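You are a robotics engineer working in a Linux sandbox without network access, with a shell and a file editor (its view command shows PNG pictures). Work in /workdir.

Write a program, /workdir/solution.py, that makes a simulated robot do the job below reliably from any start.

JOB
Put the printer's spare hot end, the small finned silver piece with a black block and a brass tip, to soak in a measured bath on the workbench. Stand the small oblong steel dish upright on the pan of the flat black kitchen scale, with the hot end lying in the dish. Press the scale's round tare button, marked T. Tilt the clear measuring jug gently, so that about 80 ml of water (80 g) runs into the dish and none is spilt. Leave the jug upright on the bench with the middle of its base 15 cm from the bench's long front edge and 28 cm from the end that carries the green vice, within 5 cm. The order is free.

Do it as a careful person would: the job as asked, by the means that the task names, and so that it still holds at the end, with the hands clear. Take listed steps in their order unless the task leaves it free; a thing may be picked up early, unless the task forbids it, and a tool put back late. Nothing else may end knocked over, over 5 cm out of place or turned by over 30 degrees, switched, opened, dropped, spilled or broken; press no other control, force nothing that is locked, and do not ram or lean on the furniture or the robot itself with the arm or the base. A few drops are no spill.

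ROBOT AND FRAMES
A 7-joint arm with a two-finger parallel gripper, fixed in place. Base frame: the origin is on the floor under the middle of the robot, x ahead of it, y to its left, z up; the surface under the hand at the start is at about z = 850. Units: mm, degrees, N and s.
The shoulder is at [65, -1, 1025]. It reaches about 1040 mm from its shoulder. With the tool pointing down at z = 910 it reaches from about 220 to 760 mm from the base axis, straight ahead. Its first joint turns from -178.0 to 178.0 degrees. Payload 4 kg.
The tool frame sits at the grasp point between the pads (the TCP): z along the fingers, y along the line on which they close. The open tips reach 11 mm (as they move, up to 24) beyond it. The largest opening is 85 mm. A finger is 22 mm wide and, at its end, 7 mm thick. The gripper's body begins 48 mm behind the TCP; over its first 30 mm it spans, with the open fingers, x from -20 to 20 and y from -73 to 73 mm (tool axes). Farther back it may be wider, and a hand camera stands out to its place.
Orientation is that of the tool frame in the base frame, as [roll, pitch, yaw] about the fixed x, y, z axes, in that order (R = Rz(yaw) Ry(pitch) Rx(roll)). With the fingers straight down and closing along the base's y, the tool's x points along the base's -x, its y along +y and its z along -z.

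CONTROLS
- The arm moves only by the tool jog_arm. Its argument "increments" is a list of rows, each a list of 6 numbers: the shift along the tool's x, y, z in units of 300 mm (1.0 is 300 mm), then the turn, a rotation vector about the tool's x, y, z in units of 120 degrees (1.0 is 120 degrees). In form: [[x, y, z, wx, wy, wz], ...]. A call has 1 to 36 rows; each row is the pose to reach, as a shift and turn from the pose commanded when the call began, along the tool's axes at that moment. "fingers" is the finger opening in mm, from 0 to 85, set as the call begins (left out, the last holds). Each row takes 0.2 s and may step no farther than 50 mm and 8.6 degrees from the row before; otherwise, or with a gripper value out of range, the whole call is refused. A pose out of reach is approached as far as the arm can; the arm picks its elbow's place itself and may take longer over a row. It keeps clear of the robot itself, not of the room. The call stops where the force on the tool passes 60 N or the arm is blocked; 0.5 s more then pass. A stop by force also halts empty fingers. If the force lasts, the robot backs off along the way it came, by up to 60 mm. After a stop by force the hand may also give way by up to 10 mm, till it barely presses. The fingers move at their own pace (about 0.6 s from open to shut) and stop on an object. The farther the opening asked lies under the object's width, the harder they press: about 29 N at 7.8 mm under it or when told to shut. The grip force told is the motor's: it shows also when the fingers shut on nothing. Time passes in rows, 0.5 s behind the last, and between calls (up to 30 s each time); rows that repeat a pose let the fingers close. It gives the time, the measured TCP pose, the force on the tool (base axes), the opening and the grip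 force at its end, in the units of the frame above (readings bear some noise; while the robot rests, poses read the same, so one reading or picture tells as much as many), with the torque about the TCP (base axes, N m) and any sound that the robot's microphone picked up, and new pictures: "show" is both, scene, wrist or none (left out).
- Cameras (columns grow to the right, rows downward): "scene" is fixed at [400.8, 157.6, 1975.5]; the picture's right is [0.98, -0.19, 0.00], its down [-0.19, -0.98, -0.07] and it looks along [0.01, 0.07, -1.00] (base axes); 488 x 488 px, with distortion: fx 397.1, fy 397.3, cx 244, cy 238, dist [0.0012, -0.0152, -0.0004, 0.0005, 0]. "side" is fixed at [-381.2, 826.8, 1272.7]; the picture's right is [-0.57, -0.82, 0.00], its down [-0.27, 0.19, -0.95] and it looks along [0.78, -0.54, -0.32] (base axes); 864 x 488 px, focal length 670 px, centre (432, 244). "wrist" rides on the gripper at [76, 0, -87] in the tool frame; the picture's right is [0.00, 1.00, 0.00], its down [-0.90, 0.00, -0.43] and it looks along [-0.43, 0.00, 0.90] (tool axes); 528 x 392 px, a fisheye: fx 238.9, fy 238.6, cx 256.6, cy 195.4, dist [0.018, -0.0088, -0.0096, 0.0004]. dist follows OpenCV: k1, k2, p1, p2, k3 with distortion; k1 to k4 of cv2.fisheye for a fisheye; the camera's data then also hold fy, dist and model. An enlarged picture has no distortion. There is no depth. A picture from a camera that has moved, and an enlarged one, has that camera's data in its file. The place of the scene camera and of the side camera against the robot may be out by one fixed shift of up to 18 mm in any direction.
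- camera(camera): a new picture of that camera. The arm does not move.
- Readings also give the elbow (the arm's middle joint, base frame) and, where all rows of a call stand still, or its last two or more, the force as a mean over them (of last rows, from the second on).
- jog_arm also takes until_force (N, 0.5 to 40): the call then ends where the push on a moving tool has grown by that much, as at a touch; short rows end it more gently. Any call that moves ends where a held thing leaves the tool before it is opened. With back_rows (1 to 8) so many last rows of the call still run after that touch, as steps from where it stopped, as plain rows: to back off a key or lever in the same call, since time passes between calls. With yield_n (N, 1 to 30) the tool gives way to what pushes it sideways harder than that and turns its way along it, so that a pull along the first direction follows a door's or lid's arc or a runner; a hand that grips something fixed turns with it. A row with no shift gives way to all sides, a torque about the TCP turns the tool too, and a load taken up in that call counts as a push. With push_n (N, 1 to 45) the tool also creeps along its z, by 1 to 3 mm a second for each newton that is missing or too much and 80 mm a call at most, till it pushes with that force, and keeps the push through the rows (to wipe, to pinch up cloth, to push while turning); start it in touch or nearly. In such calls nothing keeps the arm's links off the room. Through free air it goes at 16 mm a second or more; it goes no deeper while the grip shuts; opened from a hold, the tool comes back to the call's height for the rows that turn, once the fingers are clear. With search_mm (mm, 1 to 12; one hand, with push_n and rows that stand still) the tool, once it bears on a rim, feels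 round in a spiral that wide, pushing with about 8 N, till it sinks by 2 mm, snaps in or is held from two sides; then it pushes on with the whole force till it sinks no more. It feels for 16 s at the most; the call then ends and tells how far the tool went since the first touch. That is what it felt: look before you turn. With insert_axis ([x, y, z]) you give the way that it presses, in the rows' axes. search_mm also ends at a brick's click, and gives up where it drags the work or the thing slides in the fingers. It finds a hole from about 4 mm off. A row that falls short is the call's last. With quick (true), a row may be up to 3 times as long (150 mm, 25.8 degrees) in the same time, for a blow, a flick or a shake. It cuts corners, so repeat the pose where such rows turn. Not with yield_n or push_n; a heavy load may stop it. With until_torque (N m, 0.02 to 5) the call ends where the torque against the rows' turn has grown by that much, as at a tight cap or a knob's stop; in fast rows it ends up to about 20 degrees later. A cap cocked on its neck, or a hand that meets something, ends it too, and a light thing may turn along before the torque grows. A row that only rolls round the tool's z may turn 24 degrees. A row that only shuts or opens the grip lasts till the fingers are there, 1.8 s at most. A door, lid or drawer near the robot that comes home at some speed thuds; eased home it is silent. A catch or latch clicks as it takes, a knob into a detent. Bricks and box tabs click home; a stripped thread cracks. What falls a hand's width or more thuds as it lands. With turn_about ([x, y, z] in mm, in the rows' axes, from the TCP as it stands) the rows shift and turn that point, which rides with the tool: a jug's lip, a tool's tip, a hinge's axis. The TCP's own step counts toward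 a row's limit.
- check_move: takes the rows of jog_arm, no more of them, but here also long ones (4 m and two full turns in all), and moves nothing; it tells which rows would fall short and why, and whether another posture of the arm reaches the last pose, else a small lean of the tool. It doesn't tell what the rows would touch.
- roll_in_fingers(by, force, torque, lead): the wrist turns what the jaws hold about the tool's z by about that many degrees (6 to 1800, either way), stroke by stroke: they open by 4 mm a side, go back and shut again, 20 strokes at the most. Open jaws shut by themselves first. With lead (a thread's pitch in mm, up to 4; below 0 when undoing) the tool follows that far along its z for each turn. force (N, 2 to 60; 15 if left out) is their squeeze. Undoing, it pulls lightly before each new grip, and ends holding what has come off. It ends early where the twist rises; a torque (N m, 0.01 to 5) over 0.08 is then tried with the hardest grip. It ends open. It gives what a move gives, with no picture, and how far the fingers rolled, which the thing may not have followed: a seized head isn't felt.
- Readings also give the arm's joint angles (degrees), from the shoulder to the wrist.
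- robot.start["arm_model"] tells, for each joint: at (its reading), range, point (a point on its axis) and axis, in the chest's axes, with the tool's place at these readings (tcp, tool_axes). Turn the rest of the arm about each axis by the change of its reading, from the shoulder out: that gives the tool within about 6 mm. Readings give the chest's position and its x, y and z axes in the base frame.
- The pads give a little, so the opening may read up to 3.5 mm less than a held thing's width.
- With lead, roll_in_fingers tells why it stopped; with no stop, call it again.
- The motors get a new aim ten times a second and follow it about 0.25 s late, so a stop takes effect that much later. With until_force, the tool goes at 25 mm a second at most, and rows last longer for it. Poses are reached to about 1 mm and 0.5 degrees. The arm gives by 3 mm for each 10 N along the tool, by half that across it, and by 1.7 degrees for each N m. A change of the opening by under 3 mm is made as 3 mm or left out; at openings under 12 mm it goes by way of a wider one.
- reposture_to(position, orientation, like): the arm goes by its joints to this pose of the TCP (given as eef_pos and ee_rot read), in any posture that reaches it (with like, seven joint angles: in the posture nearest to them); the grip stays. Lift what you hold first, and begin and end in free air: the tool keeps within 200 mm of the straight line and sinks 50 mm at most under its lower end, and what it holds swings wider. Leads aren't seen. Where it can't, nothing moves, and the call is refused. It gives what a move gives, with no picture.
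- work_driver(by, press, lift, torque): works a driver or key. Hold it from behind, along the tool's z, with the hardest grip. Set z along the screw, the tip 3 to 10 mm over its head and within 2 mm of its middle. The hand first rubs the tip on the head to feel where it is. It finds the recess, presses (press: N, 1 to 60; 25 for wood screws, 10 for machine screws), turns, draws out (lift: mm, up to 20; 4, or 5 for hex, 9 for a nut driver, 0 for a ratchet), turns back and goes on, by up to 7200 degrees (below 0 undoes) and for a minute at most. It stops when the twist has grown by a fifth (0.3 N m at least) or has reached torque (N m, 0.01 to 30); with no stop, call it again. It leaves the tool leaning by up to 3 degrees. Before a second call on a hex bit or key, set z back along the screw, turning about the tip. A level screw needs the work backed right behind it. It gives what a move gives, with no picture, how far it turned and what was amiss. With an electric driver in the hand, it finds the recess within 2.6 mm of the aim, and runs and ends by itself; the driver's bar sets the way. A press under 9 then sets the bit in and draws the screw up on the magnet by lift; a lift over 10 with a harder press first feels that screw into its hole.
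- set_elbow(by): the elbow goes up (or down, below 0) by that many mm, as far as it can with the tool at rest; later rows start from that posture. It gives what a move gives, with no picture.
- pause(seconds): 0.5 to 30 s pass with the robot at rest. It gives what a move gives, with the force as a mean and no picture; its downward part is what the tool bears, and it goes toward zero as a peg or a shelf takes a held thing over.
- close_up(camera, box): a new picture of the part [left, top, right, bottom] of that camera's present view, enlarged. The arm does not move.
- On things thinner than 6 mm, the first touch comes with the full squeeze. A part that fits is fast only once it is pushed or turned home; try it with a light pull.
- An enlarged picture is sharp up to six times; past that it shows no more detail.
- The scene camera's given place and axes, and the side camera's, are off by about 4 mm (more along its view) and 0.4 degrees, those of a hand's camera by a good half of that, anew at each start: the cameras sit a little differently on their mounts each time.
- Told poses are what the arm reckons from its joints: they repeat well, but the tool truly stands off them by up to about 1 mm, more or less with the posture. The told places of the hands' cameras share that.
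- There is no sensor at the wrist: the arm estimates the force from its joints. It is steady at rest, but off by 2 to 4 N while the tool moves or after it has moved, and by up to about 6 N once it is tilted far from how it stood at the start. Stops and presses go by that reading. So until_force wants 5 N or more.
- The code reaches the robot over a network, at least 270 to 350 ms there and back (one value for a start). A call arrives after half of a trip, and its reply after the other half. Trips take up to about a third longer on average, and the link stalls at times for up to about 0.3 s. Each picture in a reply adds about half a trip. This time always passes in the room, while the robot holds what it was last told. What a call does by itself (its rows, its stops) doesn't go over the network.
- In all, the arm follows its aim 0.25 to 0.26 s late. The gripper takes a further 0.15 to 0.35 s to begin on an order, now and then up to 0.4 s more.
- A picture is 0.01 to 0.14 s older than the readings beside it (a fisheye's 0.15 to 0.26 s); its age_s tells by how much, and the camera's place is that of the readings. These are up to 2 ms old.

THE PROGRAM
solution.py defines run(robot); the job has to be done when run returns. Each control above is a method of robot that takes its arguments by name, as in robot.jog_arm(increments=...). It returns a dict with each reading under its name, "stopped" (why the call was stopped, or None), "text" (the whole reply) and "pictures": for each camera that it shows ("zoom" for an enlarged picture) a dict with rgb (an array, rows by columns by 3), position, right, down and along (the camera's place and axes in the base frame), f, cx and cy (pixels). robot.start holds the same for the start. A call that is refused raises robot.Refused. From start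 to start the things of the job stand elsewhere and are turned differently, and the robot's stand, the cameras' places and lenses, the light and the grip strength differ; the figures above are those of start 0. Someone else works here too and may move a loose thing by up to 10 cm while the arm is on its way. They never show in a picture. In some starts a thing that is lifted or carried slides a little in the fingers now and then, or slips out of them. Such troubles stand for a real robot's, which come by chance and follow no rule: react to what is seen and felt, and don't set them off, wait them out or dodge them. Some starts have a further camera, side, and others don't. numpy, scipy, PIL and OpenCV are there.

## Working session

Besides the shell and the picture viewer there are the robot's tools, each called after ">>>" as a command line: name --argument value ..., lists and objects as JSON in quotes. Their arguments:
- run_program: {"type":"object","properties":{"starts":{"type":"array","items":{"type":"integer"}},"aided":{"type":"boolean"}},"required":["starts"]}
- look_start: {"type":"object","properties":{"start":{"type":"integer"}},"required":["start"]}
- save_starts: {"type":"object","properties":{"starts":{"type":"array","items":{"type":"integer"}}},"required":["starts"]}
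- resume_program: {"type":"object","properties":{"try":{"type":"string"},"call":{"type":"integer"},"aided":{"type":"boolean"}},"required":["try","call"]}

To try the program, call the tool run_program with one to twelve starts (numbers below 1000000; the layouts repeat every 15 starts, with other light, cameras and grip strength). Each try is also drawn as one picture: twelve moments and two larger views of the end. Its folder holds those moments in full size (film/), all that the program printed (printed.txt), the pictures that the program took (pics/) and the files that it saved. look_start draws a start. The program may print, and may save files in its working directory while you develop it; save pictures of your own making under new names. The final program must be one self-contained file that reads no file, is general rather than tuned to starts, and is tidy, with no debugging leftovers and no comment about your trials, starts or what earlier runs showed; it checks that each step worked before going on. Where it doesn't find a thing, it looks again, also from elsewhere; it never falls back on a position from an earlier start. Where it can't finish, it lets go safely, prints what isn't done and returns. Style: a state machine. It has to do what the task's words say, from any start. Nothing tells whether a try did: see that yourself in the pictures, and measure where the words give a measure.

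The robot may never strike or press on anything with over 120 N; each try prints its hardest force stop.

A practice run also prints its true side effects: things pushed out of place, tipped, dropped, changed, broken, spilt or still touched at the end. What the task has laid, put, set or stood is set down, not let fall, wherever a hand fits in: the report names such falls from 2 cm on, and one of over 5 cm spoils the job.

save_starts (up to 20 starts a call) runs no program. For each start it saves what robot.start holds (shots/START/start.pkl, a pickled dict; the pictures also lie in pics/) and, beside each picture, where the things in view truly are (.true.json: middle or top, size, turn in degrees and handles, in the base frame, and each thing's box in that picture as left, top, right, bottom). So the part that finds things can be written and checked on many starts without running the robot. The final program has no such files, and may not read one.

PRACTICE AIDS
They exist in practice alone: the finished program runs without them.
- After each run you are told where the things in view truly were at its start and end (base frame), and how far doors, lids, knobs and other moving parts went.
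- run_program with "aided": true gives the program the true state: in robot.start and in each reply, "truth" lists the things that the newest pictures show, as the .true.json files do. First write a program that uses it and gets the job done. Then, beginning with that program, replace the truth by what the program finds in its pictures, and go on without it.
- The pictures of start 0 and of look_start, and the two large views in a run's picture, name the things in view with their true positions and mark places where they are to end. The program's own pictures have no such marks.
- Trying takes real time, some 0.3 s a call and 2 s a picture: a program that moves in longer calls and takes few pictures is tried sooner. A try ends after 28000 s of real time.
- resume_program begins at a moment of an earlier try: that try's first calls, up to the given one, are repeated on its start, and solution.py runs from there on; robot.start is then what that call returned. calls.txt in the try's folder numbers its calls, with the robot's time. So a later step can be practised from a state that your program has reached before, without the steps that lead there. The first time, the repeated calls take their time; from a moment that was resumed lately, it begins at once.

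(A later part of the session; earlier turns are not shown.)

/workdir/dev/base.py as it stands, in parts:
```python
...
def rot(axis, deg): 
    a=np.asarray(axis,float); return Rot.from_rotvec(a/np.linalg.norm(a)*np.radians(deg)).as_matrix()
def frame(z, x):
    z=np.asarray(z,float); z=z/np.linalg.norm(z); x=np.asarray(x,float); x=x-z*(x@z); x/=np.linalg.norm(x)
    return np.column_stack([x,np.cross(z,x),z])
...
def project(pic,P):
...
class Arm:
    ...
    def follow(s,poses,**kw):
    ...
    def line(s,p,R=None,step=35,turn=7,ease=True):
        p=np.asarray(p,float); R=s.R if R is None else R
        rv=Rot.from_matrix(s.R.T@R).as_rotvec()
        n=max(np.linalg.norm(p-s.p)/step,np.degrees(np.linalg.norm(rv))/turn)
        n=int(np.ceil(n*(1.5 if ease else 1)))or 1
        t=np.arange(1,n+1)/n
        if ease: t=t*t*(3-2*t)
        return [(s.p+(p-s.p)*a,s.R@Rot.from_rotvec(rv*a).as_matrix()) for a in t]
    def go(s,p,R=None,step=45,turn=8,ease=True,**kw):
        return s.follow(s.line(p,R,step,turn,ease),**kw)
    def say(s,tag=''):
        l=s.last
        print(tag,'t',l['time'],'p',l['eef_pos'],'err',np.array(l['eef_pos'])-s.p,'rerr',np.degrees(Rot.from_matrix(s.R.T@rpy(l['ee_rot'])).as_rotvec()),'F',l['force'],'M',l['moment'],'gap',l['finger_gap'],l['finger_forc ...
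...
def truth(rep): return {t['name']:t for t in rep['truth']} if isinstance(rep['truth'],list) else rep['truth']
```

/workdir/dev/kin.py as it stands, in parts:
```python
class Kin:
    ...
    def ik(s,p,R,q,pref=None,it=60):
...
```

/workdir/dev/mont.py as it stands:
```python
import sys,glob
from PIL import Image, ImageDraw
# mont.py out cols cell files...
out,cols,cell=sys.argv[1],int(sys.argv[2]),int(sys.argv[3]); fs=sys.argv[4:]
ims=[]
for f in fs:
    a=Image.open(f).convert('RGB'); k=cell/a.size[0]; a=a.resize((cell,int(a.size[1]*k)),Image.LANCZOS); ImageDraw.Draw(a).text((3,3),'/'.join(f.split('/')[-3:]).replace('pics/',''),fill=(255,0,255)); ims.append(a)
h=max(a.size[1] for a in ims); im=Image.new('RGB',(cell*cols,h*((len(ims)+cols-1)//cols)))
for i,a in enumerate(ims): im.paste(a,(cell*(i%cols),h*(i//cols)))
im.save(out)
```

```bash
cd /workdir; cat runs/006_start10/printed.txt | sed -e 's/ elb .*\] / /' | cut -c1-200 | head -16; python3 dev/mont.py dev/m0.png 5 400 $(ls runs/006_start10/pics/*.png | grep -v 000_)
```

```text
ik [ 25.84   9.27  -5.6   95.66   0.91  75.13 -54.6 ] 0.21499208676247636
repost t 10.7 p [377.4, 189.1, 1049.7] err [-0.27 -0.21 -0.3 ] rerr [-0.2 -0.1  0.1] F [-0.7, -0.5, 1.5] M [0.15, -0.23, 0.0] gap 85.1 0.0 q [28.7, 9.3, -2.3, 95.7, 0.4, 75.3, -54.2] None
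dish t 17.5 p [377.3, 188.7, 880.4] err [-0.37 -0.61  0.4 ] rerr [ 0.1 -0.1  0.1] F [-0.3, -0.6, 2.9] M [0.21, -0.06, -0.02] gap 2.8 22.9 q [26.5, 21.4, -5.0, 115.0, 2.4, 43.7, -56.0] None
over pan t 23.5 p [185.5, 656.2, 996.9] err [ 0.01 -0.29 -1.1 ] rerr [ 0.   0.1 -0.1] F [-0.7, -1.2, 1.2] M [0.3, -0.22, -0.04] gap 2.8 21.9 q [78.3, 59.2, -5.3, 19.0, 4.8, 102.0, -125.0] None
STOP stopped in row 5: the force on the tool changed by as much as was asked; the commanded pose now lies on the row's line, as far along as the tool got
set t 27.4 p [185.4, 657.1, 898.5] err [0. 0. 0.] rerr [0. 0. 0.] F [-0.3, -0.7, 2.1] M [0.31, -0.05, 0.1] gap 2.8 22.2 q [77.6, 57.9, -5.2, 39.8, 4.6, 82.1, -125.9] stopped in row 5: the force on the
  zoom dish
hot end t 42.0 p [530.9, 282.8, 877.0] err [-0.76 -1.59  1.  ] rerr [-0.2  0.3  0.2] F [-0.1, -0.4, 2.5] M [0.15, -0.04, 0.21] gap 22.1 27.1 q [35.7, 41.2, 8.7, 78.5, -6.5, 61.1, -131.1] None
STOP stopped in row 5: the force on the tool changed by as much as was asked; the commanded pose now lies on the row's line, as far along as the tool got
lay t 52.0 p [215.2, 660.9, 903.0] err [0. 0. 0.] rerr [0. 0. 0.] F [0.6, 0.5, 3.5] M [0.07, 0.12, 0.02] gap 22.1 26.5 q [76.1, 60.3, -1.9, 33.7, 1.5, 86.1, -127.6] stopped in row 5: the force on the 
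  zoom hot end
STOP stopped in row 4: the force on the tool changed by as much as was asked; the commanded pose now lies on the row's line, as far along as the tool got
press t 61.1 p [171.3, 564.1, 905.4] err [0. 0. 0.] rerr [0. 0. 0.] F [-1.1, 0.4, 2.7] M [0.05, -0.06, 0.1] gap 22.1 27.5 q [77.6, 42.3, -2.0, 70.4, 1.3, 66.9, -130.0] stopped in row 4: the force on t
time: 61.1
eef_pos: [171.3, 564.1, 905.4]
ee_rot: [-179.8, 0.4, -50.4]
```

View /workdir/dev/m0.png

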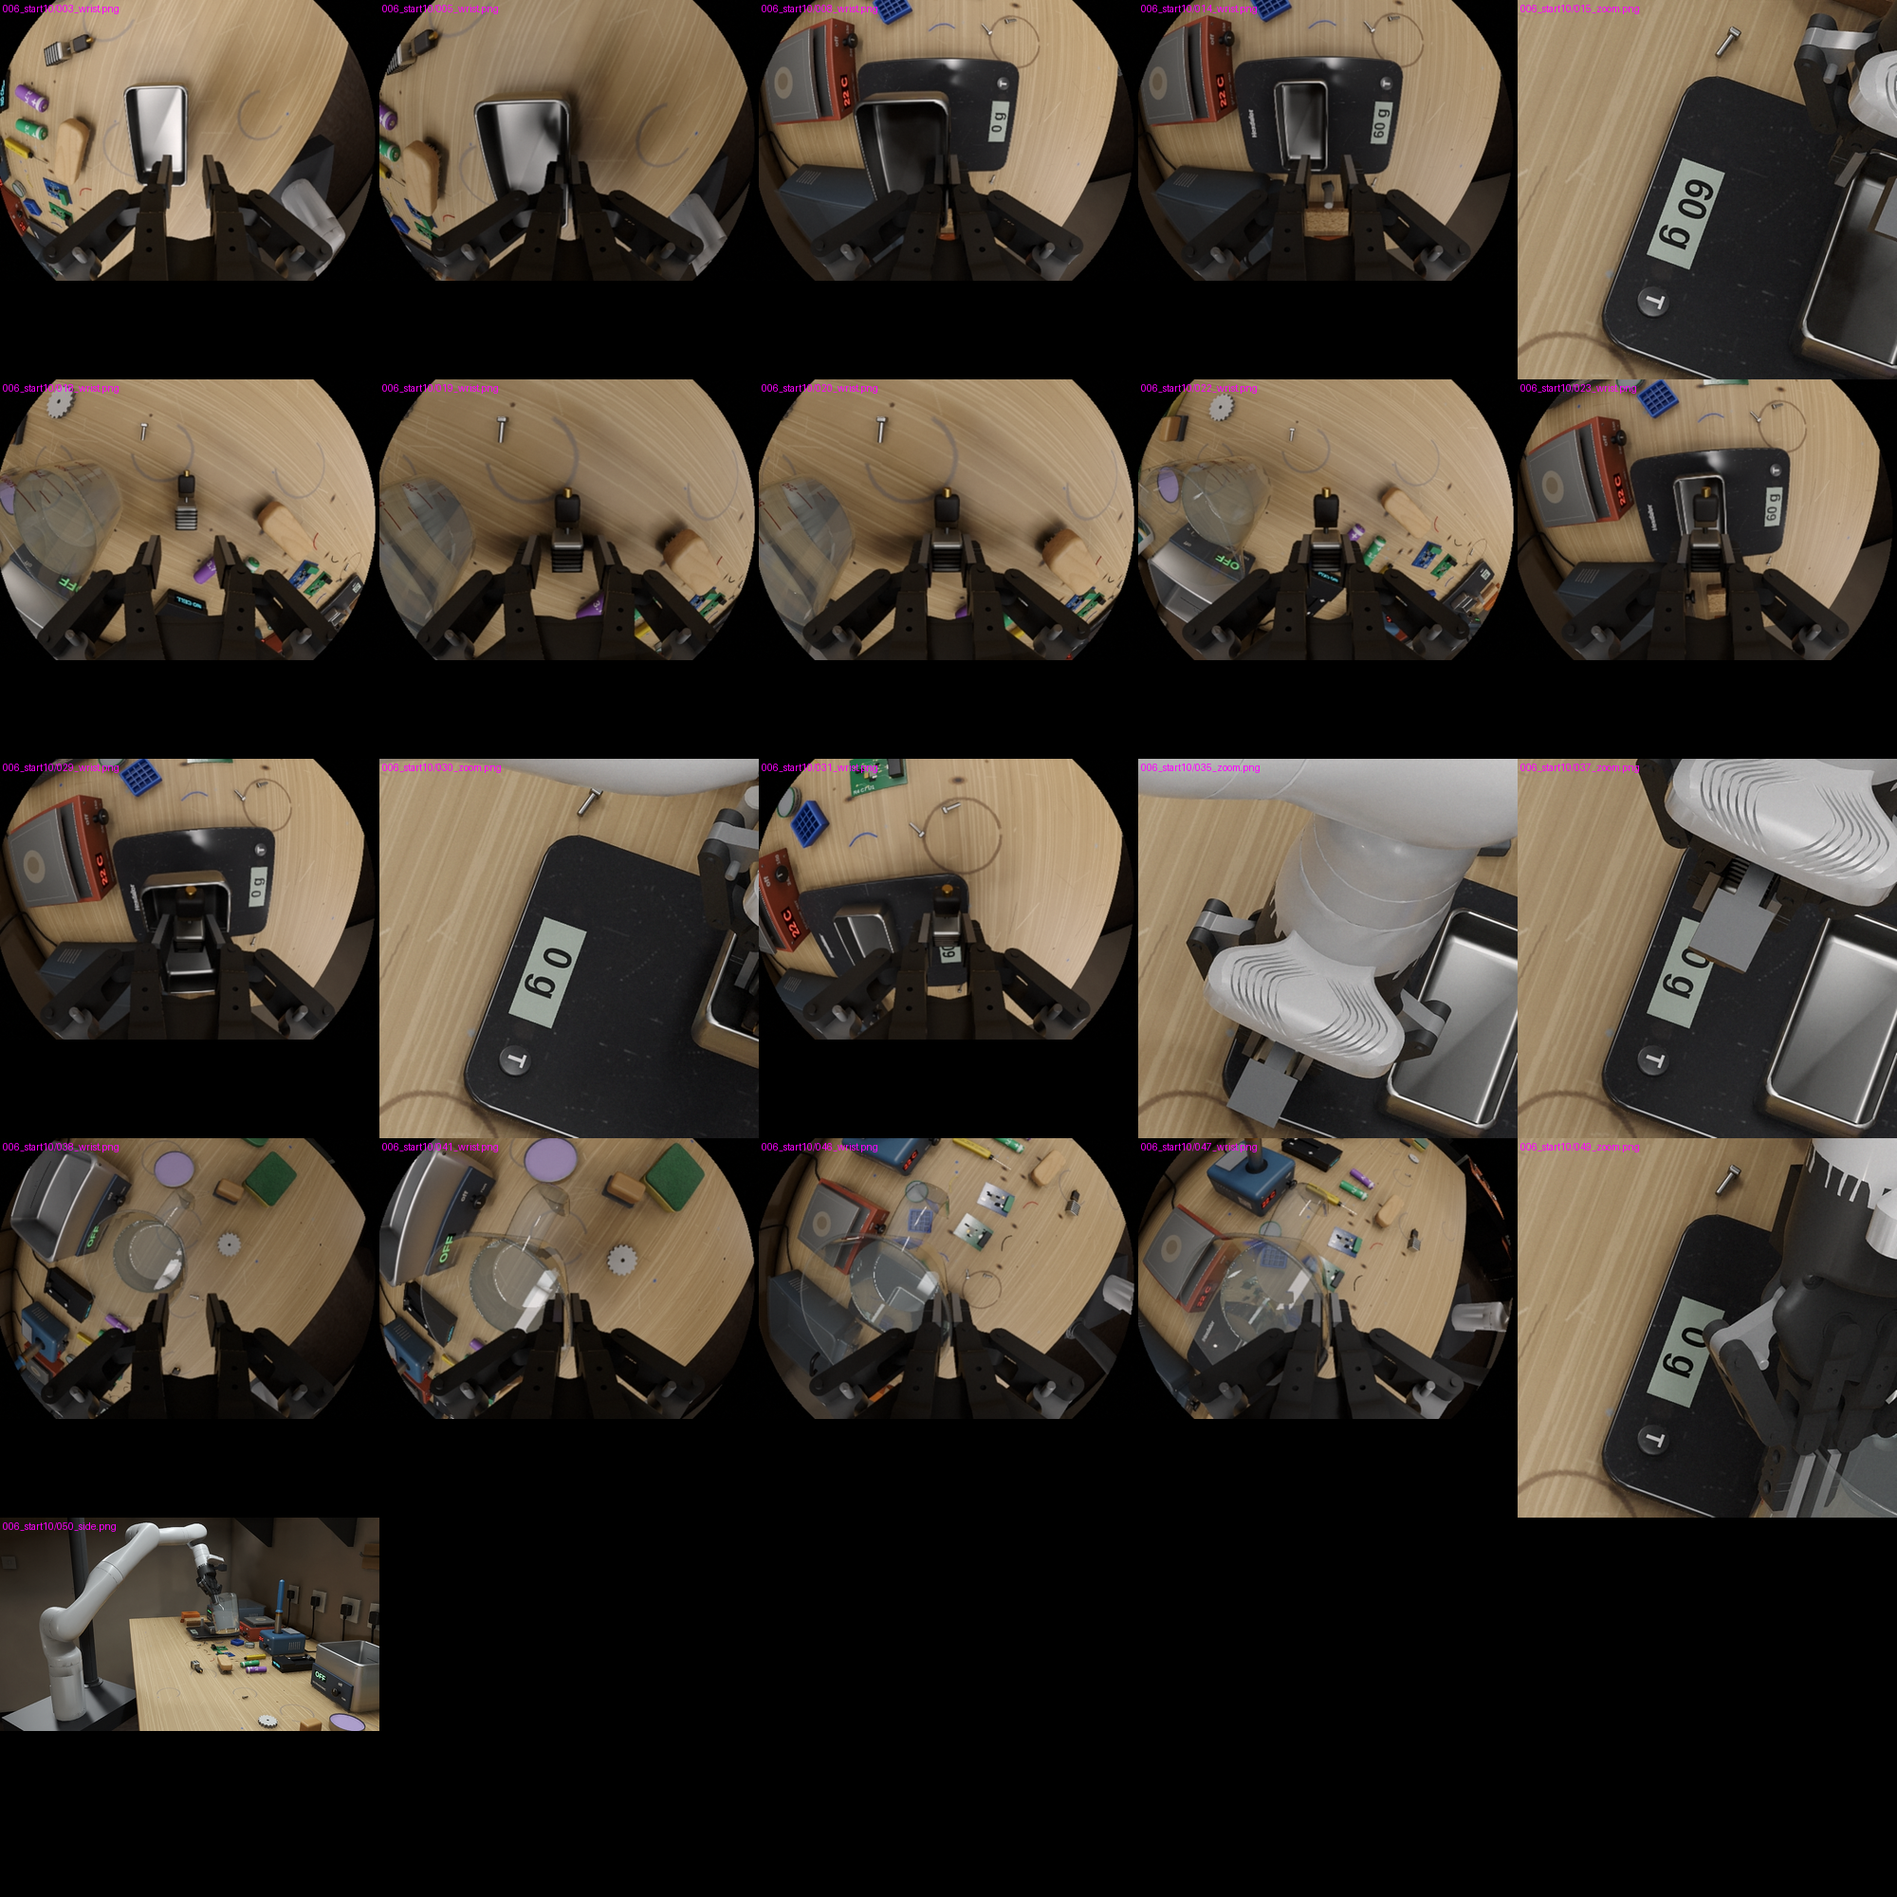

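```bash
cd /workdir; tail -8 runs/006_start10/calls.txt; cat > dev/e6.py <<'E'
def hold(a,n=5,**kw): return a.follow([(a.p,a.R)]*n,**kw)
def run(robot):
    a=Arm(robot); print(list(robot.start)); T=truth(robot.start)
    t=T['measuring jug']; print(t)
    pan=np.array([198,660,868.]); disp=np.array([171,564,868.])-55*U
    e=rot(Z,t['yaw'])@[1,0,0]; ax=np.array(t['centre'])-13.5*e; ax[2]-=72.5
    lip=ax-73*e+143*Z; off=a.p-lip; R=a.R
    SC=robot.camera(camera='scene')['pictures']['scene']; SD=robot.camera(camera='side')['pictures']['side']
    psi=20; Y=rot(Z,-45+psi-t['yaw']); e2=Y@e
    def pose(th):
        Q=rot(np.cross(Z,e2),-th)@Y; c,s=np.cos(np.radians(th)),np.sin(np.radians(th))
        L=pan+15*e2; L[2]=885+143*c-22*s+max(0,25-th)*2
        return L+Q@off,Q@R
    a.go(*pose(0),step=20,turn=3)
    a.follow([pose(t) for t in np.arange(1,33,1.)]); a.say('32')
    th=32
    def look(tag):
        c=project(SD,pan+30*Z-40*V); r=robot.close_up(camera='side',box=[int(c[0]-72),int(c[1]-55),int(c[0]+72),int(c[1]+26)])
        t=truth(r).get('measuring jug'); print(tag,a.last['time'],t,[k for k in truth(r)])
    while th<52:
        a.follow([pose(t) for t in th+np.arange(1,11)*.15]); th+=1.5
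        hold(a,15); a.say(th); look(th)
        if 'out of reach' in a.last['text']: print(a.last['text']); break
        if th>45: break
E
cat dev/base.py dev/kin.py dev/e6.py > solution.py
```

```text
30 71.5 s jog_arm
31 73.8 s jog_arm
32 77.7 s jog_arm
33 85.7 s jog_arm
34 88.1 s jog_arm
35 94.7 s jog_arm
36 95.2 s close_up
37 95.7 s camera
```

>>> resume_program --try "runs/006_start10" --call 34 --aided true

```text
start 10: the program ran to its end; ended at 163 s after 31 calls; force stops 0; side effects: water jug tipped; water jug is still touched; hot end was dropped, not set down; flux dish was dropped, not set down; steel dish was let fall 8 cm into its place; picture: runs/007_start10/film.png
truly, at the start (base frame, mm): spare hot end middle [527.0, 267.0, 861.0], turned -105.0 degrees; steel dish middle [389.0, 216.0, 864.0], turned -23.0 degrees; kitchen scale tare button middle [171.0, 564.0, 869.0], slid to -0.0 (shut 0.0, open 2.0); measuring jug middle [650.0, 226.0, 922.0], turned -45.0 degrees; workbench top [368.0, 382.0, 850.0], turned -135.0 degrees; kitchen scale pan top [206.0, 677.0, 868.0], turned -45.0 degrees; small bolt middle [550.0, 187.0, 854.0], turned 65.0 degrees; nail brush middle [417.0, 332.0, 867.0], turned -53.0 degrees; printed gear middle [636.0, 106.0, 854.0], turned -135.0 degrees; purple battery cell middle [514.0, 362.0, 859.0], turned -142.0 degrees; green battery cell middle [479.0, 397.0, 859.0], turned -130.0 degrees
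truly, at the end (base frame, mm): spare hot end middle [348.0, 276.0, 861.0], turned -35.0 degrees; steel dish middle [198.0, 660.0, 882.0], turned -46.0 degrees; kitchen scale tare button middle [171.0, 564.0, 869.0], slid to -0.0 (shut 0.0, open 2.0); measuring jug middle [311.0, 607.0, 981.0], turned -24.0 degrees; workbench top [368.0, 382.0, 850.0], turned -135.0 degrees; hot plate dial middle [353.0, 658.0, 880.0], turned to 0.0 degrees (shut 0.0, open 220.0); half printed block middle [350.0, 591.0, 858.0], turned -108.0 degrees; green circuit board middle [311.0, 502.0, 858.0], turned -135.0 degrees; small bolt middle [226.0, 490.0, 854.0], turned -115.0 degrees; kitchen scale middle [193.0, 664.0, 859.0], turned -45.0 degrees; solder paste tin middle [404.0, 586.0, 858.0], turned -45.0 degrees; blue circuit board middle [364.0, 449.0, 858.0], turned -125.0 degrees; cordless soldering iron middle [509.0, 594.0, 1029.0], turned -135.0 degrees; reflow hot plate middle [389.0, 743.0, 890.0], turned -135.0 degrees; soldering dial middle [485.0, 533.0, 886.0], turned to 0.0 degrees (shut 0.0, open 220.0); paste dabber middle [97.0, 738.0, 875.0], turned -115.0 degrees
truly, parts that move: kitchen scale tare button slides from 0 (shut) to 2 (open) mm: -0 at the start, -0 to 1.8 on the way, -0 at the end; soldering dial turns from 0 (shut) to 220 (open) degrees: 0 at the start, 0 to 0 on the way, 0 at the end; dryer dial turns from 0 (shut) to 270 (open) degrees: 0 at the start, 0 to 0 on the way, 0 at the end; hot plate dial turns from 0 (shut) to 220 (open) degrees: 0 at the start, 0 to 0 on the way, 0 at the end; bath dial turns from 0 (shut) to 120 (open) degrees: 0 at the start, 0 to 0 on the way, 0 at the end; sprung charger contact slides from 0 (shut) to 5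 (open) mm: -0 at the start, -0 to -0 on the way, -0 at the end
584.0, 1040.0]]} ['spare hot end', 'steel dish', 'kitchen scale tare button', 'measuring jug', 'workbench', 'hot plate dial', 'half printed block', 'green circuit board', 'small bolt', 'kitchen scale', 'black wire end', 'solder paste tin', 'yellow wire end', 'blue circuit board', 'cordless soldering iron', 'reflow hot plate']
42.5 t 148.5 p [263.0, 574.9, 1032.7] err [ 0.04 -0.23 -0.06] rerr [-0.02 -0.01 -0.12] F [1.0, 1.9, -5.3] M [-0.14, 0.74, -0.49] gap 4.8 25.3 q [95.3, 51.3, 8.1, 49.2, 41.8, 94.3, -85.0] elb [35.1, 328.0, 1287.1] None
42.5 148.5 {'name': 'measuring jug', 'centre': [312.0, 607.0, 982.0], 'size': [173.0, 120.0, 145.0], 'yaw': -24.0, 'tilt': 42, 'foot_top_z': [869.0, 1094.0], 'handles': [[362.0, 585.0, 1041.0]]} ['spare hot end', 'steel dish', 'kitchen scale tare button', 'measuring jug', 'workbench', 'hot plate dial', 'half printed block', 'green circuit board', 'small bolt', 'kitchen scale', 'black wire end', 'solder paste tin', 'yellow wire end', 'blue circuit board', 'cordless soldering iron', 'reflow hot plate']
44.0 t 155.6 p [261.6, 575.5, 1031.8] err [ 0.02 -0.28 -0.05] rerr [-0.21  0.18 -0.3 ] F [1.1, 1.2, -6.1] M [-0.18, 0.61, -0.42] gap 4.8 25.0 q [96.1, 52.3, 8.7, 48.7, 42.7, 95.1, -85.1] elb [30.1, 331.9, 1281.0] None
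44.0 155.6 {'name': 'measuring jug', 'centre': [312.0, 606.0, 981.0], 'size': [173.0, 120.0, 145.0], 'yaw': -24.0, 'tilt': 44, 'foot_top_z': [868.0, 1095.0], 'handles': [[360.0, 585.0, 1043.0]]} ['spare hot end', 'steel dish', 'kitchen scale tare button', 'measuring jug', 'workbench', 'hot plate dial', 'half printed block', 'green circuit board', 'small bolt', 'kitchen scale', 'black wire end', 'solder paste tin', 'yellow wire end', 'blue circuit board', 'cordless soldering iron', 'reflow hot plate']
45.5 t 162.8 p [259.9, 575.8, 1030.4] err [-0.25 -0.65 -0.43] rerr [-0.04  0.04 -0.21] F [-0.3, 3.2, -6.0] M [-0.39, 0.49, -0.6] gap 4.8 25.4 q [96.7, 52.9, 9.2, 48.7, 43.4, 95.3, -85.5] elb [26.1, 333.9, 1277.9] None
45.5 162.8 {'name': 'measuring jug', 'centre': [311.0, 607.0, 981.0], 'size': [173.0, 120.0, 145.0], 'yaw': -24.0, 'tilt': 45, 'foot_top_z': [868.0, 1095.0], 'handles': [[358.0, 586.0, 1043.0]]} ['spare hot end', 'steel dish', 'kitchen scale tare button', 'measuring jug', 'workbench', 'hot plate dial', 'half printed block', 'green circuit board', 'small bolt', 'kitchen scale', 'black wire end', 'solder paste tin', 'yellow wire end', 'blue circuit board', 'cordless soldering iron', 'reflow hot plate']
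```

```bash
cd /workdir; python3 dev/mont.py dev/m0.png 3 660 $(ls runs/007_start10/pics/*zoom.png)
```

```text
(no output)
```

View /workdir/dev/m0.png

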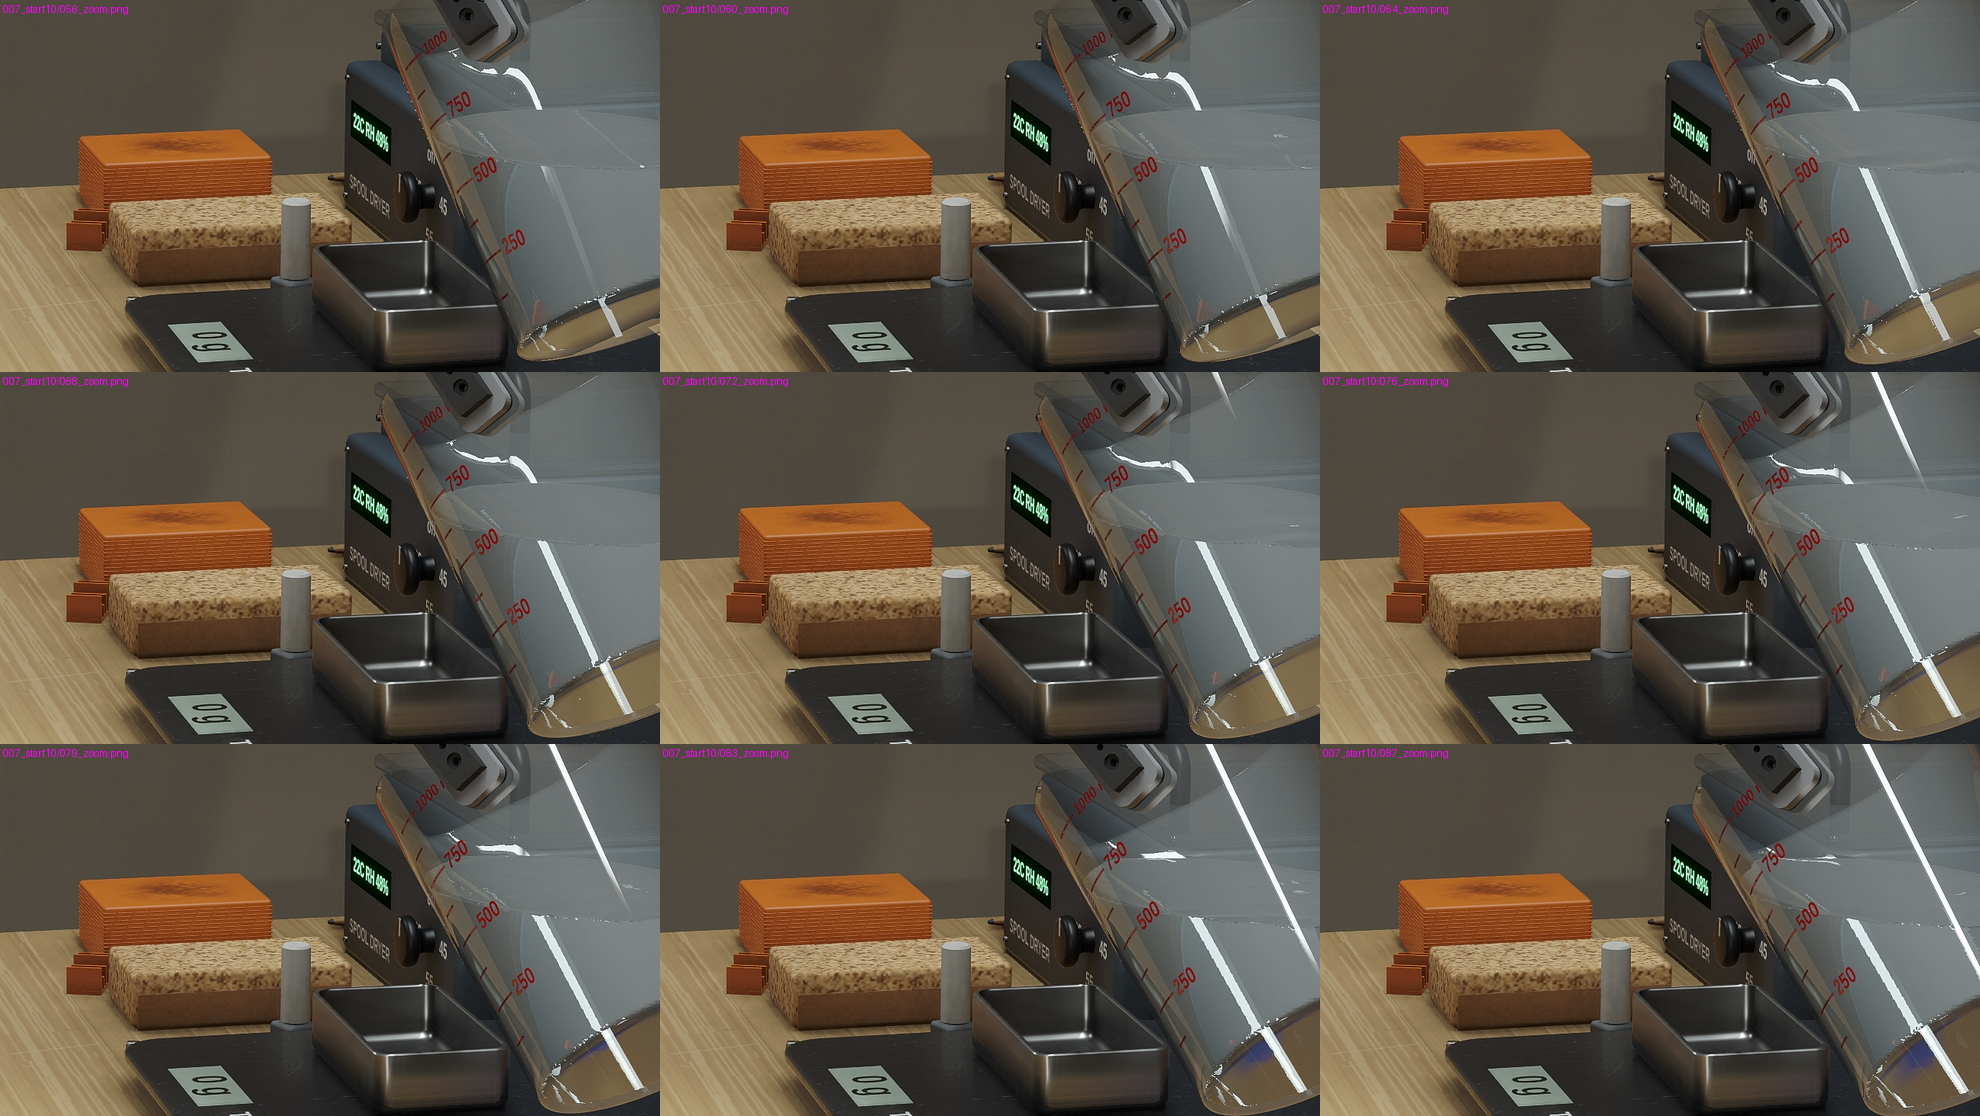

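```bash
cd /workdir; sed -i 's/np.arange(1,33,1.)/np.arange(1,48,1.)/; s/th=32/th=47/; s/while th<52/while th<58/; s/if th>45: break//; s/int(c\[0\]-72),int(c\[1\]-55),int(c\[0\]+72),int(c\[1\]+26)/int(c[0]-72),int(c[1]-50),int(c[0]+72),int(c[1]+31)/; s/,t,\[k for k in truth(r)\])/,t and (t["centre"],t["tilt"],t["yaw"]))/' dev/e6.py; cat dev/base.py dev/kin.py dev/e6.py > solution.py
```

```text
(no output)
```

>>> resume_program --try "runs/006_start10" --call 34 --aided true

```text
start 10: the program ran to its end; ended at 160 s after 29 calls; force stops 0; side effects: water jug tipped; spilled 127 ml or g; water jug is still touched; hot end was dropped, not set down; flux dish was dropped, not set down; something was spilt; picture: runs/008_start10/film.png
truly, at the start (base frame, mm): spare hot end middle [527.0, 267.0, 861.0], turned -105.0 degrees; steel dish middle [389.0, 216.0, 864.0], turned -23.0 degrees; kitchen scale tare button middle [171.0, 564.0, 869.0], slid to -0.0 (shut 0.0, open 2.0); measuring jug middle [650.0, 226.0, 922.0], turned -45.0 degrees; workbench top [368.0, 382.0, 850.0], turned -135.0 degrees; kitchen scale pan top [206.0, 677.0, 868.0], turned -45.0 degrees; small bolt middle [550.0, 187.0, 854.0], turned 65.0 degrees; nail brush middle [417.0, 332.0, 867.0], turned -53.0 degrees; printed gear middle [636.0, 106.0, 854.0], turned -135.0 degrees; purple battery cell middle [514.0, 362.0, 859.0], turned -142.0 degrees; green battery cell middle [479.0, 397.0, 859.0], turned -130.0 degrees
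truly, at the end (base frame, mm): spare hot end middle [348.0, 276.0, 861.0], turned -35.0 degrees; steel dish middle [198.0, 660.0, 882.0], turned -46.0 degrees; kitchen scale tare button middle [171.0, 564.0, 869.0], slid to -0.0 (shut 0.0, open 2.0); measuring jug middle [306.0, 609.0, 977.0], turned -23.0 degrees; workbench top [368.0, 382.0, 850.0], turned -135.0 degrees; kitchen scale middle [193.0, 664.0, 859.0], turned -45.0 degrees; small bolt middle [226.0, 490.0, 854.0], turned -115.0 degrees; hot plate dial middle [353.0, 658.0, 880.0], turned to 0.0 degrees (shut 0.0, open 220.0); half printed block middle [350.0, 591.0, 858.0], turned -108.0 degrees; green circuit board middle [311.0, 502.0, 858.0], turned -135.0 degrees; solder paste tin middle [404.0, 586.0, 858.0], turned -45.0 degrees; blue circuit board middle [364.0, 449.0, 858.0], turned -125.0 degrees; reflow hot plate middle [389.0, 743.0, 890.0], turned -135.0 degrees; paste dabber middle [97.0, 738.0, 875.0], turned -115.0 degrees; cordless soldering iron middle [509.0, 594.0, 1029.0], turned -135.0 degrees; soldering dial middle [485.0, 533.0, 886.0], turned to 0.0 degrees (shut 0.0, open 220.0)
truly, parts that move: kitchen scale tare button slides from 0 (shut) to 2 (open) mm: -0 at the start, -0 to -0 on the way, -0 at the end; hot plate dial turns from 0 (shut) to 220 (open) degrees: 0 at the start, 0 to 0 on the way, 0 at the end; soldering dial turns from 0 (shut) to 220 (open) degrees: 0 at the start, 0 to 0 on the way, 0 at the end
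jug', 'centre': [286.0, 600.0, 1003.0], 'size': [173.0, 120.0, 145.0], 'yaw': -41.0, 'tilt': 0, 'foot_top_z': [931.0, 1076.0], 'handles': [[347.0, 548.0, 1011.0]]}
32 t 102.9 p [258.3, 576.9, 1029.6] err [-0.37 -0.24 -0.11] rerr [-0.09 -0.25 -0.23] F [0.8, 1.7, -5.5] M [-0.19, 0.83, -0.4] gap 4.8 25.2 q [97.2, 53.8, 9.6, 48.0, 44.0, 96.1, -85.5] elb [23.0, 338.1, 1272.0] None
48.5 t 109.5 p [257.4, 577.4, 1028.7] err [ 0.26 -0.45  0.2 ] rerr [-0.13 -0.06 -0.25] F [0.6, 2.8, -5.8] M [-0.42, 0.69, -0.54] gap 4.8 24.8 q [97.9, 54.7, 10.1, 47.7, 44.8, 96.6, -85.6] elb [18.1, 342.0, 1267.0] None
48.5 109.5 ([311.0, 607.0, 981.0], 48, -24.0)
50.0 t 116.5 p [255.5, 578.1, 1027.3] err [-0.07 -0.48  0.12] rerr [-0.03  0.17 -0.09] F [0.0, 1.8, -5.5] M [-0.33, 0.55, -0.42] gap 4.8 24.7 q [98.6, 55.5, 10.7, 47.6, 45.7, 97.0, -86.2] elb [12.8, 344.0, 1262.1] None
50.0 116.5 ([310.0, 607.0, 981.0], 50, -24.0)
51.5 t 123.6 p [253.4, 579.0, 1026.1] err [-0.56 -0.33  0.33] rerr [-0.19  0.2  -0.29] F [0.0, 2.1, -5.1] M [-0.25, 0.61, -0.43] gap 4.8 24.8 q [99.2, 56.6, 11.2, 47.1, 46.4, 97.7, -86.1] elb [8.8, 347.9, 1255.9] None
51.5 123.6 ([310.0, 608.0, 981.0], 52, -24.0)
53.0 t 130.8 p [252.3, 579.7, 1024.6] err [-0.   -0.4   0.34] rerr [ 0.06 -0.12 -0.29] F [-0.5, 2.6, -4.5] M [-0.3, 0.59, -0.54] gap 4.8 25.4 q [99.7, 57.3, 11.6, 46.8, 46.9, 98.1, -86.2] elb [6.1, 350.0, 1251.1] None
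53.0 130.8 ([309.0, 608.0, 980.0], 53, -23.0)
54.5 t 137.9 p [250.7, 580.6, 1022.7] err [ 0.1  -0.3   0.04] rerr [ 0.01  0.1  -0.3 ] F [0.3, 2.4, -4.3] M [-0.27, 0.74, -0.63] gap 4.8 24.9 q [100.3, 58.3, 12.2, 46.4, 47.7, 98.6, -86.4] elb [1.0, 354.1, 1245.1] None
54.5 137.9 ([308.0, 608.0, 979.0], 54, -23.0)
56.0 t 145.0 p [248.7, 581.4, 1021.2] err [-0.16 -0.31  0.24] rerr [-0.13  0.31 -0.23] F [0.3, 2.0, -3.3] M [-0.2, 0.75, -0.59] gap 4.8 25.2 q [100.9, 59.3, 12.8, 46.1, 48.4, 99.1, -86.6] elb [-2.9, 357.1, 1237.9] None
56.0 145.0 ([308.0, 608.0, 979.0], 56, -23.0)
57.5 t 152.2 p [247.1, 582.2, 1019.9] err [ 0.02 -0.34  0.73] rerr [ 0.14  0.02 -0.14] F [-0.6, 2.4, -4.9] M [-0.3, 0.43, -0.5] gap 4.8 24.8 q [101.4, 60.1, 13.2, 45.8, 48.9, 99.5, -86.9] elb [-7.0, 359.0, 1234.0] None
57.5 152.2 ([307.0, 609.0, 979.0], 57, -24.0)
59.0 t 159.4 p [245.4, 583.1, 1017.4] err [ 0.14 -0.29  0.12] rerr [-0.07  0.22 -0.38] F [0.1, 2.4, -2.6] M [-0.25, 0.74, -0.58] gap 4.8 25.2 q [101.9, 61.4, 13.7, 45.2, 49.7, 100.3, -86.7] elb [-11.0, 362.9, 1225.0] None
59.0 159.4 ([306.0, 609.0, 977.0], 59, -23.0)
```

```bash
cd /workdir; python3 dev/mont.py dev/m0.png 3 660 $(ls runs/008_start10/pics/*zoom.png)
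```

```text
(no output)
```

View /workdir/dev/m0.png

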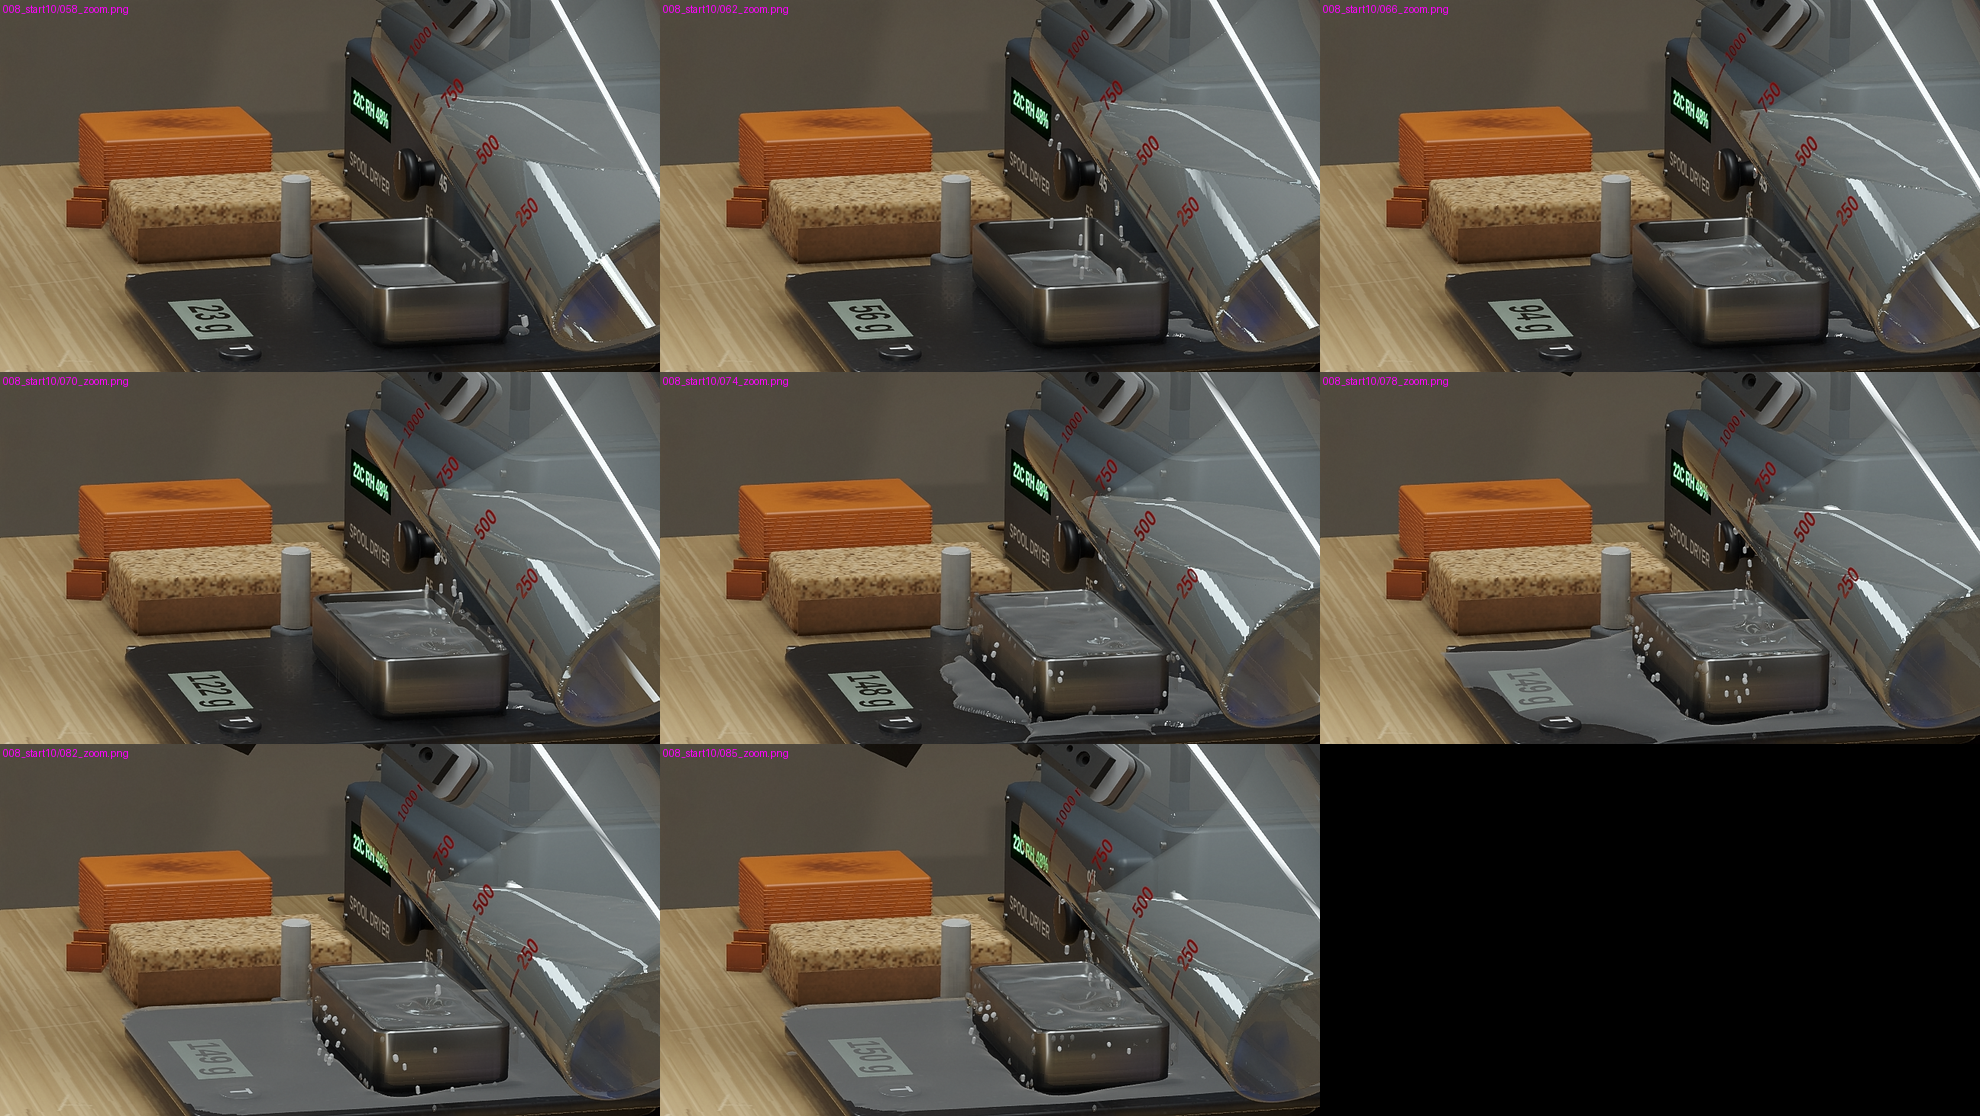

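```bash
cd /workdir; cat > dev/e7.py <<'E'
def repost(a,K,p,R,like):
    q,e=K.ik(p,R,like,pref=np.array(like,float))
    a.last=a.r.reposture_to(position=[float(x) for x in p],orientation=[float(x) for x in Rot.from_matrix(R).as_euler('xyz',degrees=True)],like=[float(x) for x in q]); a.p,a.R=np.array(p),R
def hold(a,n=5,**kw): return a.follow([(a.p,a.R)]*n,**kw)
def tr(a,n):
    t=truth(a.last).get(n); print('   ',n,t and [t[k] for k in ('centre','yaw','tilt')]); return t
def run(robot):
    a=Arm(robot); K=Kin(robot.start); T=truth(robot.start)
    pan=np.array(T['kitchen scale pan']['top']); btn=np.array(T['kitchen scale tare button']['handles'][0]); disp=btn-55*U
    E=rot(Z,15)@U; W=np.cross(Z,E)
    d=T['steel dish']; e=rot(Z,d['yaw'])@[1,0,0]
    if e@V>0: e=-e
    w=np.cross(Z,e); g=np.array(d['centre'])-28*w+25*e; g[2]=850+10+24
    R=frame(-Z,e)
    repost(a,K,np.r_[g[:2],1050],R,[10,45,0,50,0,70,-120])
    a.go(g+60*Z,R,fingers=22,show='wrist'); a.go(g,step=15); hold(a,fingers=0,show='wrist'); a.say('dish'); tr(a,'steel dish')
    a.go(g+80*Z); R=frame(-Z,E); g=pan-28*W+25*E+34*Z
    a.go(g+60*Z,R,show='wrist'); a.say('over pan')
    a.go(g+8*Z); a.go(g-6*Z,step=3,ease=False,until_force=6); a.say('set'); hold(a,fingers=22); a.go(a.p+70*Z,show='wrist'); tr(a,'steel dish')
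    h=T['spare hot end']; e=rot(Z,h['yaw'])@[1,0,0]; g=np.array(h['centre'])-18*e; g[2]=850+8+23
    if e@(U-V)<0: e=-e; sg=-1
    else: sg=1
    R=frame(-Z,e); 
    a.go(np.r_[g[:2],1000],R,fingers=42); a.go(g+60*Z,show='wrist'); a.go(g,step=15); hold(a,fingers=0,show='wrist'); a.say('hot end'); tr(a,'spare hot end')
    a.go(g+80*Z); R=frame(-Z,E); g=pan-(14+18*sg)*E+33*Z
    a.go(g+60*Z,R,show='wrist'); a.go(g+12*Z); a.go(g-6*Z,step=3,ease=False,until_force=6); a.say('lay'); hold(a,fingers=27,show='wrist'); a.say('open'); tr(a,'spare hot end'); tr(a,'steel dish'); a.go(a.p+20*Z,show='wrist');  tr(a,'steel dish'); a.go(a.p+50*Z,show='wrist'); tr(a,'spare hot end')
    a.go(btn+60*Z,fingers=0,show='wrist'); a.go(btn+32*Z); a.follow(a.line(btn+18*Z,step=2,ease=False),until_force=7); a.say('press')
    a.go(btn+200*Z,show='wrist')
    t=T['measuring jug']; az,lean,depth=56,10,18
    e=rot(Z,t['yaw'])@[1,0,0]; ax=np.array(t['centre'])-13.5*e; ax[2]=850
    n=rot(Z,-az)@e; tg=np.cross(Z,n); up=Z*np.cos(.06)+n*np.sin(.06)
    h=ax+n*(57.5-depth*.06)+Z*(145-depth)
    z=-up*np.cos(np.radians(lean))+tg*np.sin(np.radians(lean)); R=frame(z,tg)
    a.go(h-80*z,R,fingers=30,show='wrist'); a.go(h,step=15); hold(a,fingers=0,show='wrist'); a.say('jug'); tr(a,'measuring jug')
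    a.go(h+70*Z,step=8); a.say('lift')
    a.go(pan+130*U-50*V+200*Z,step=20,show='wrist'); a.say('at pan'); tr(a,'measuring jug')
E
cat dev/base.py dev/kin.py dev/e7.py > solution.py
```

```text
(no output)
```

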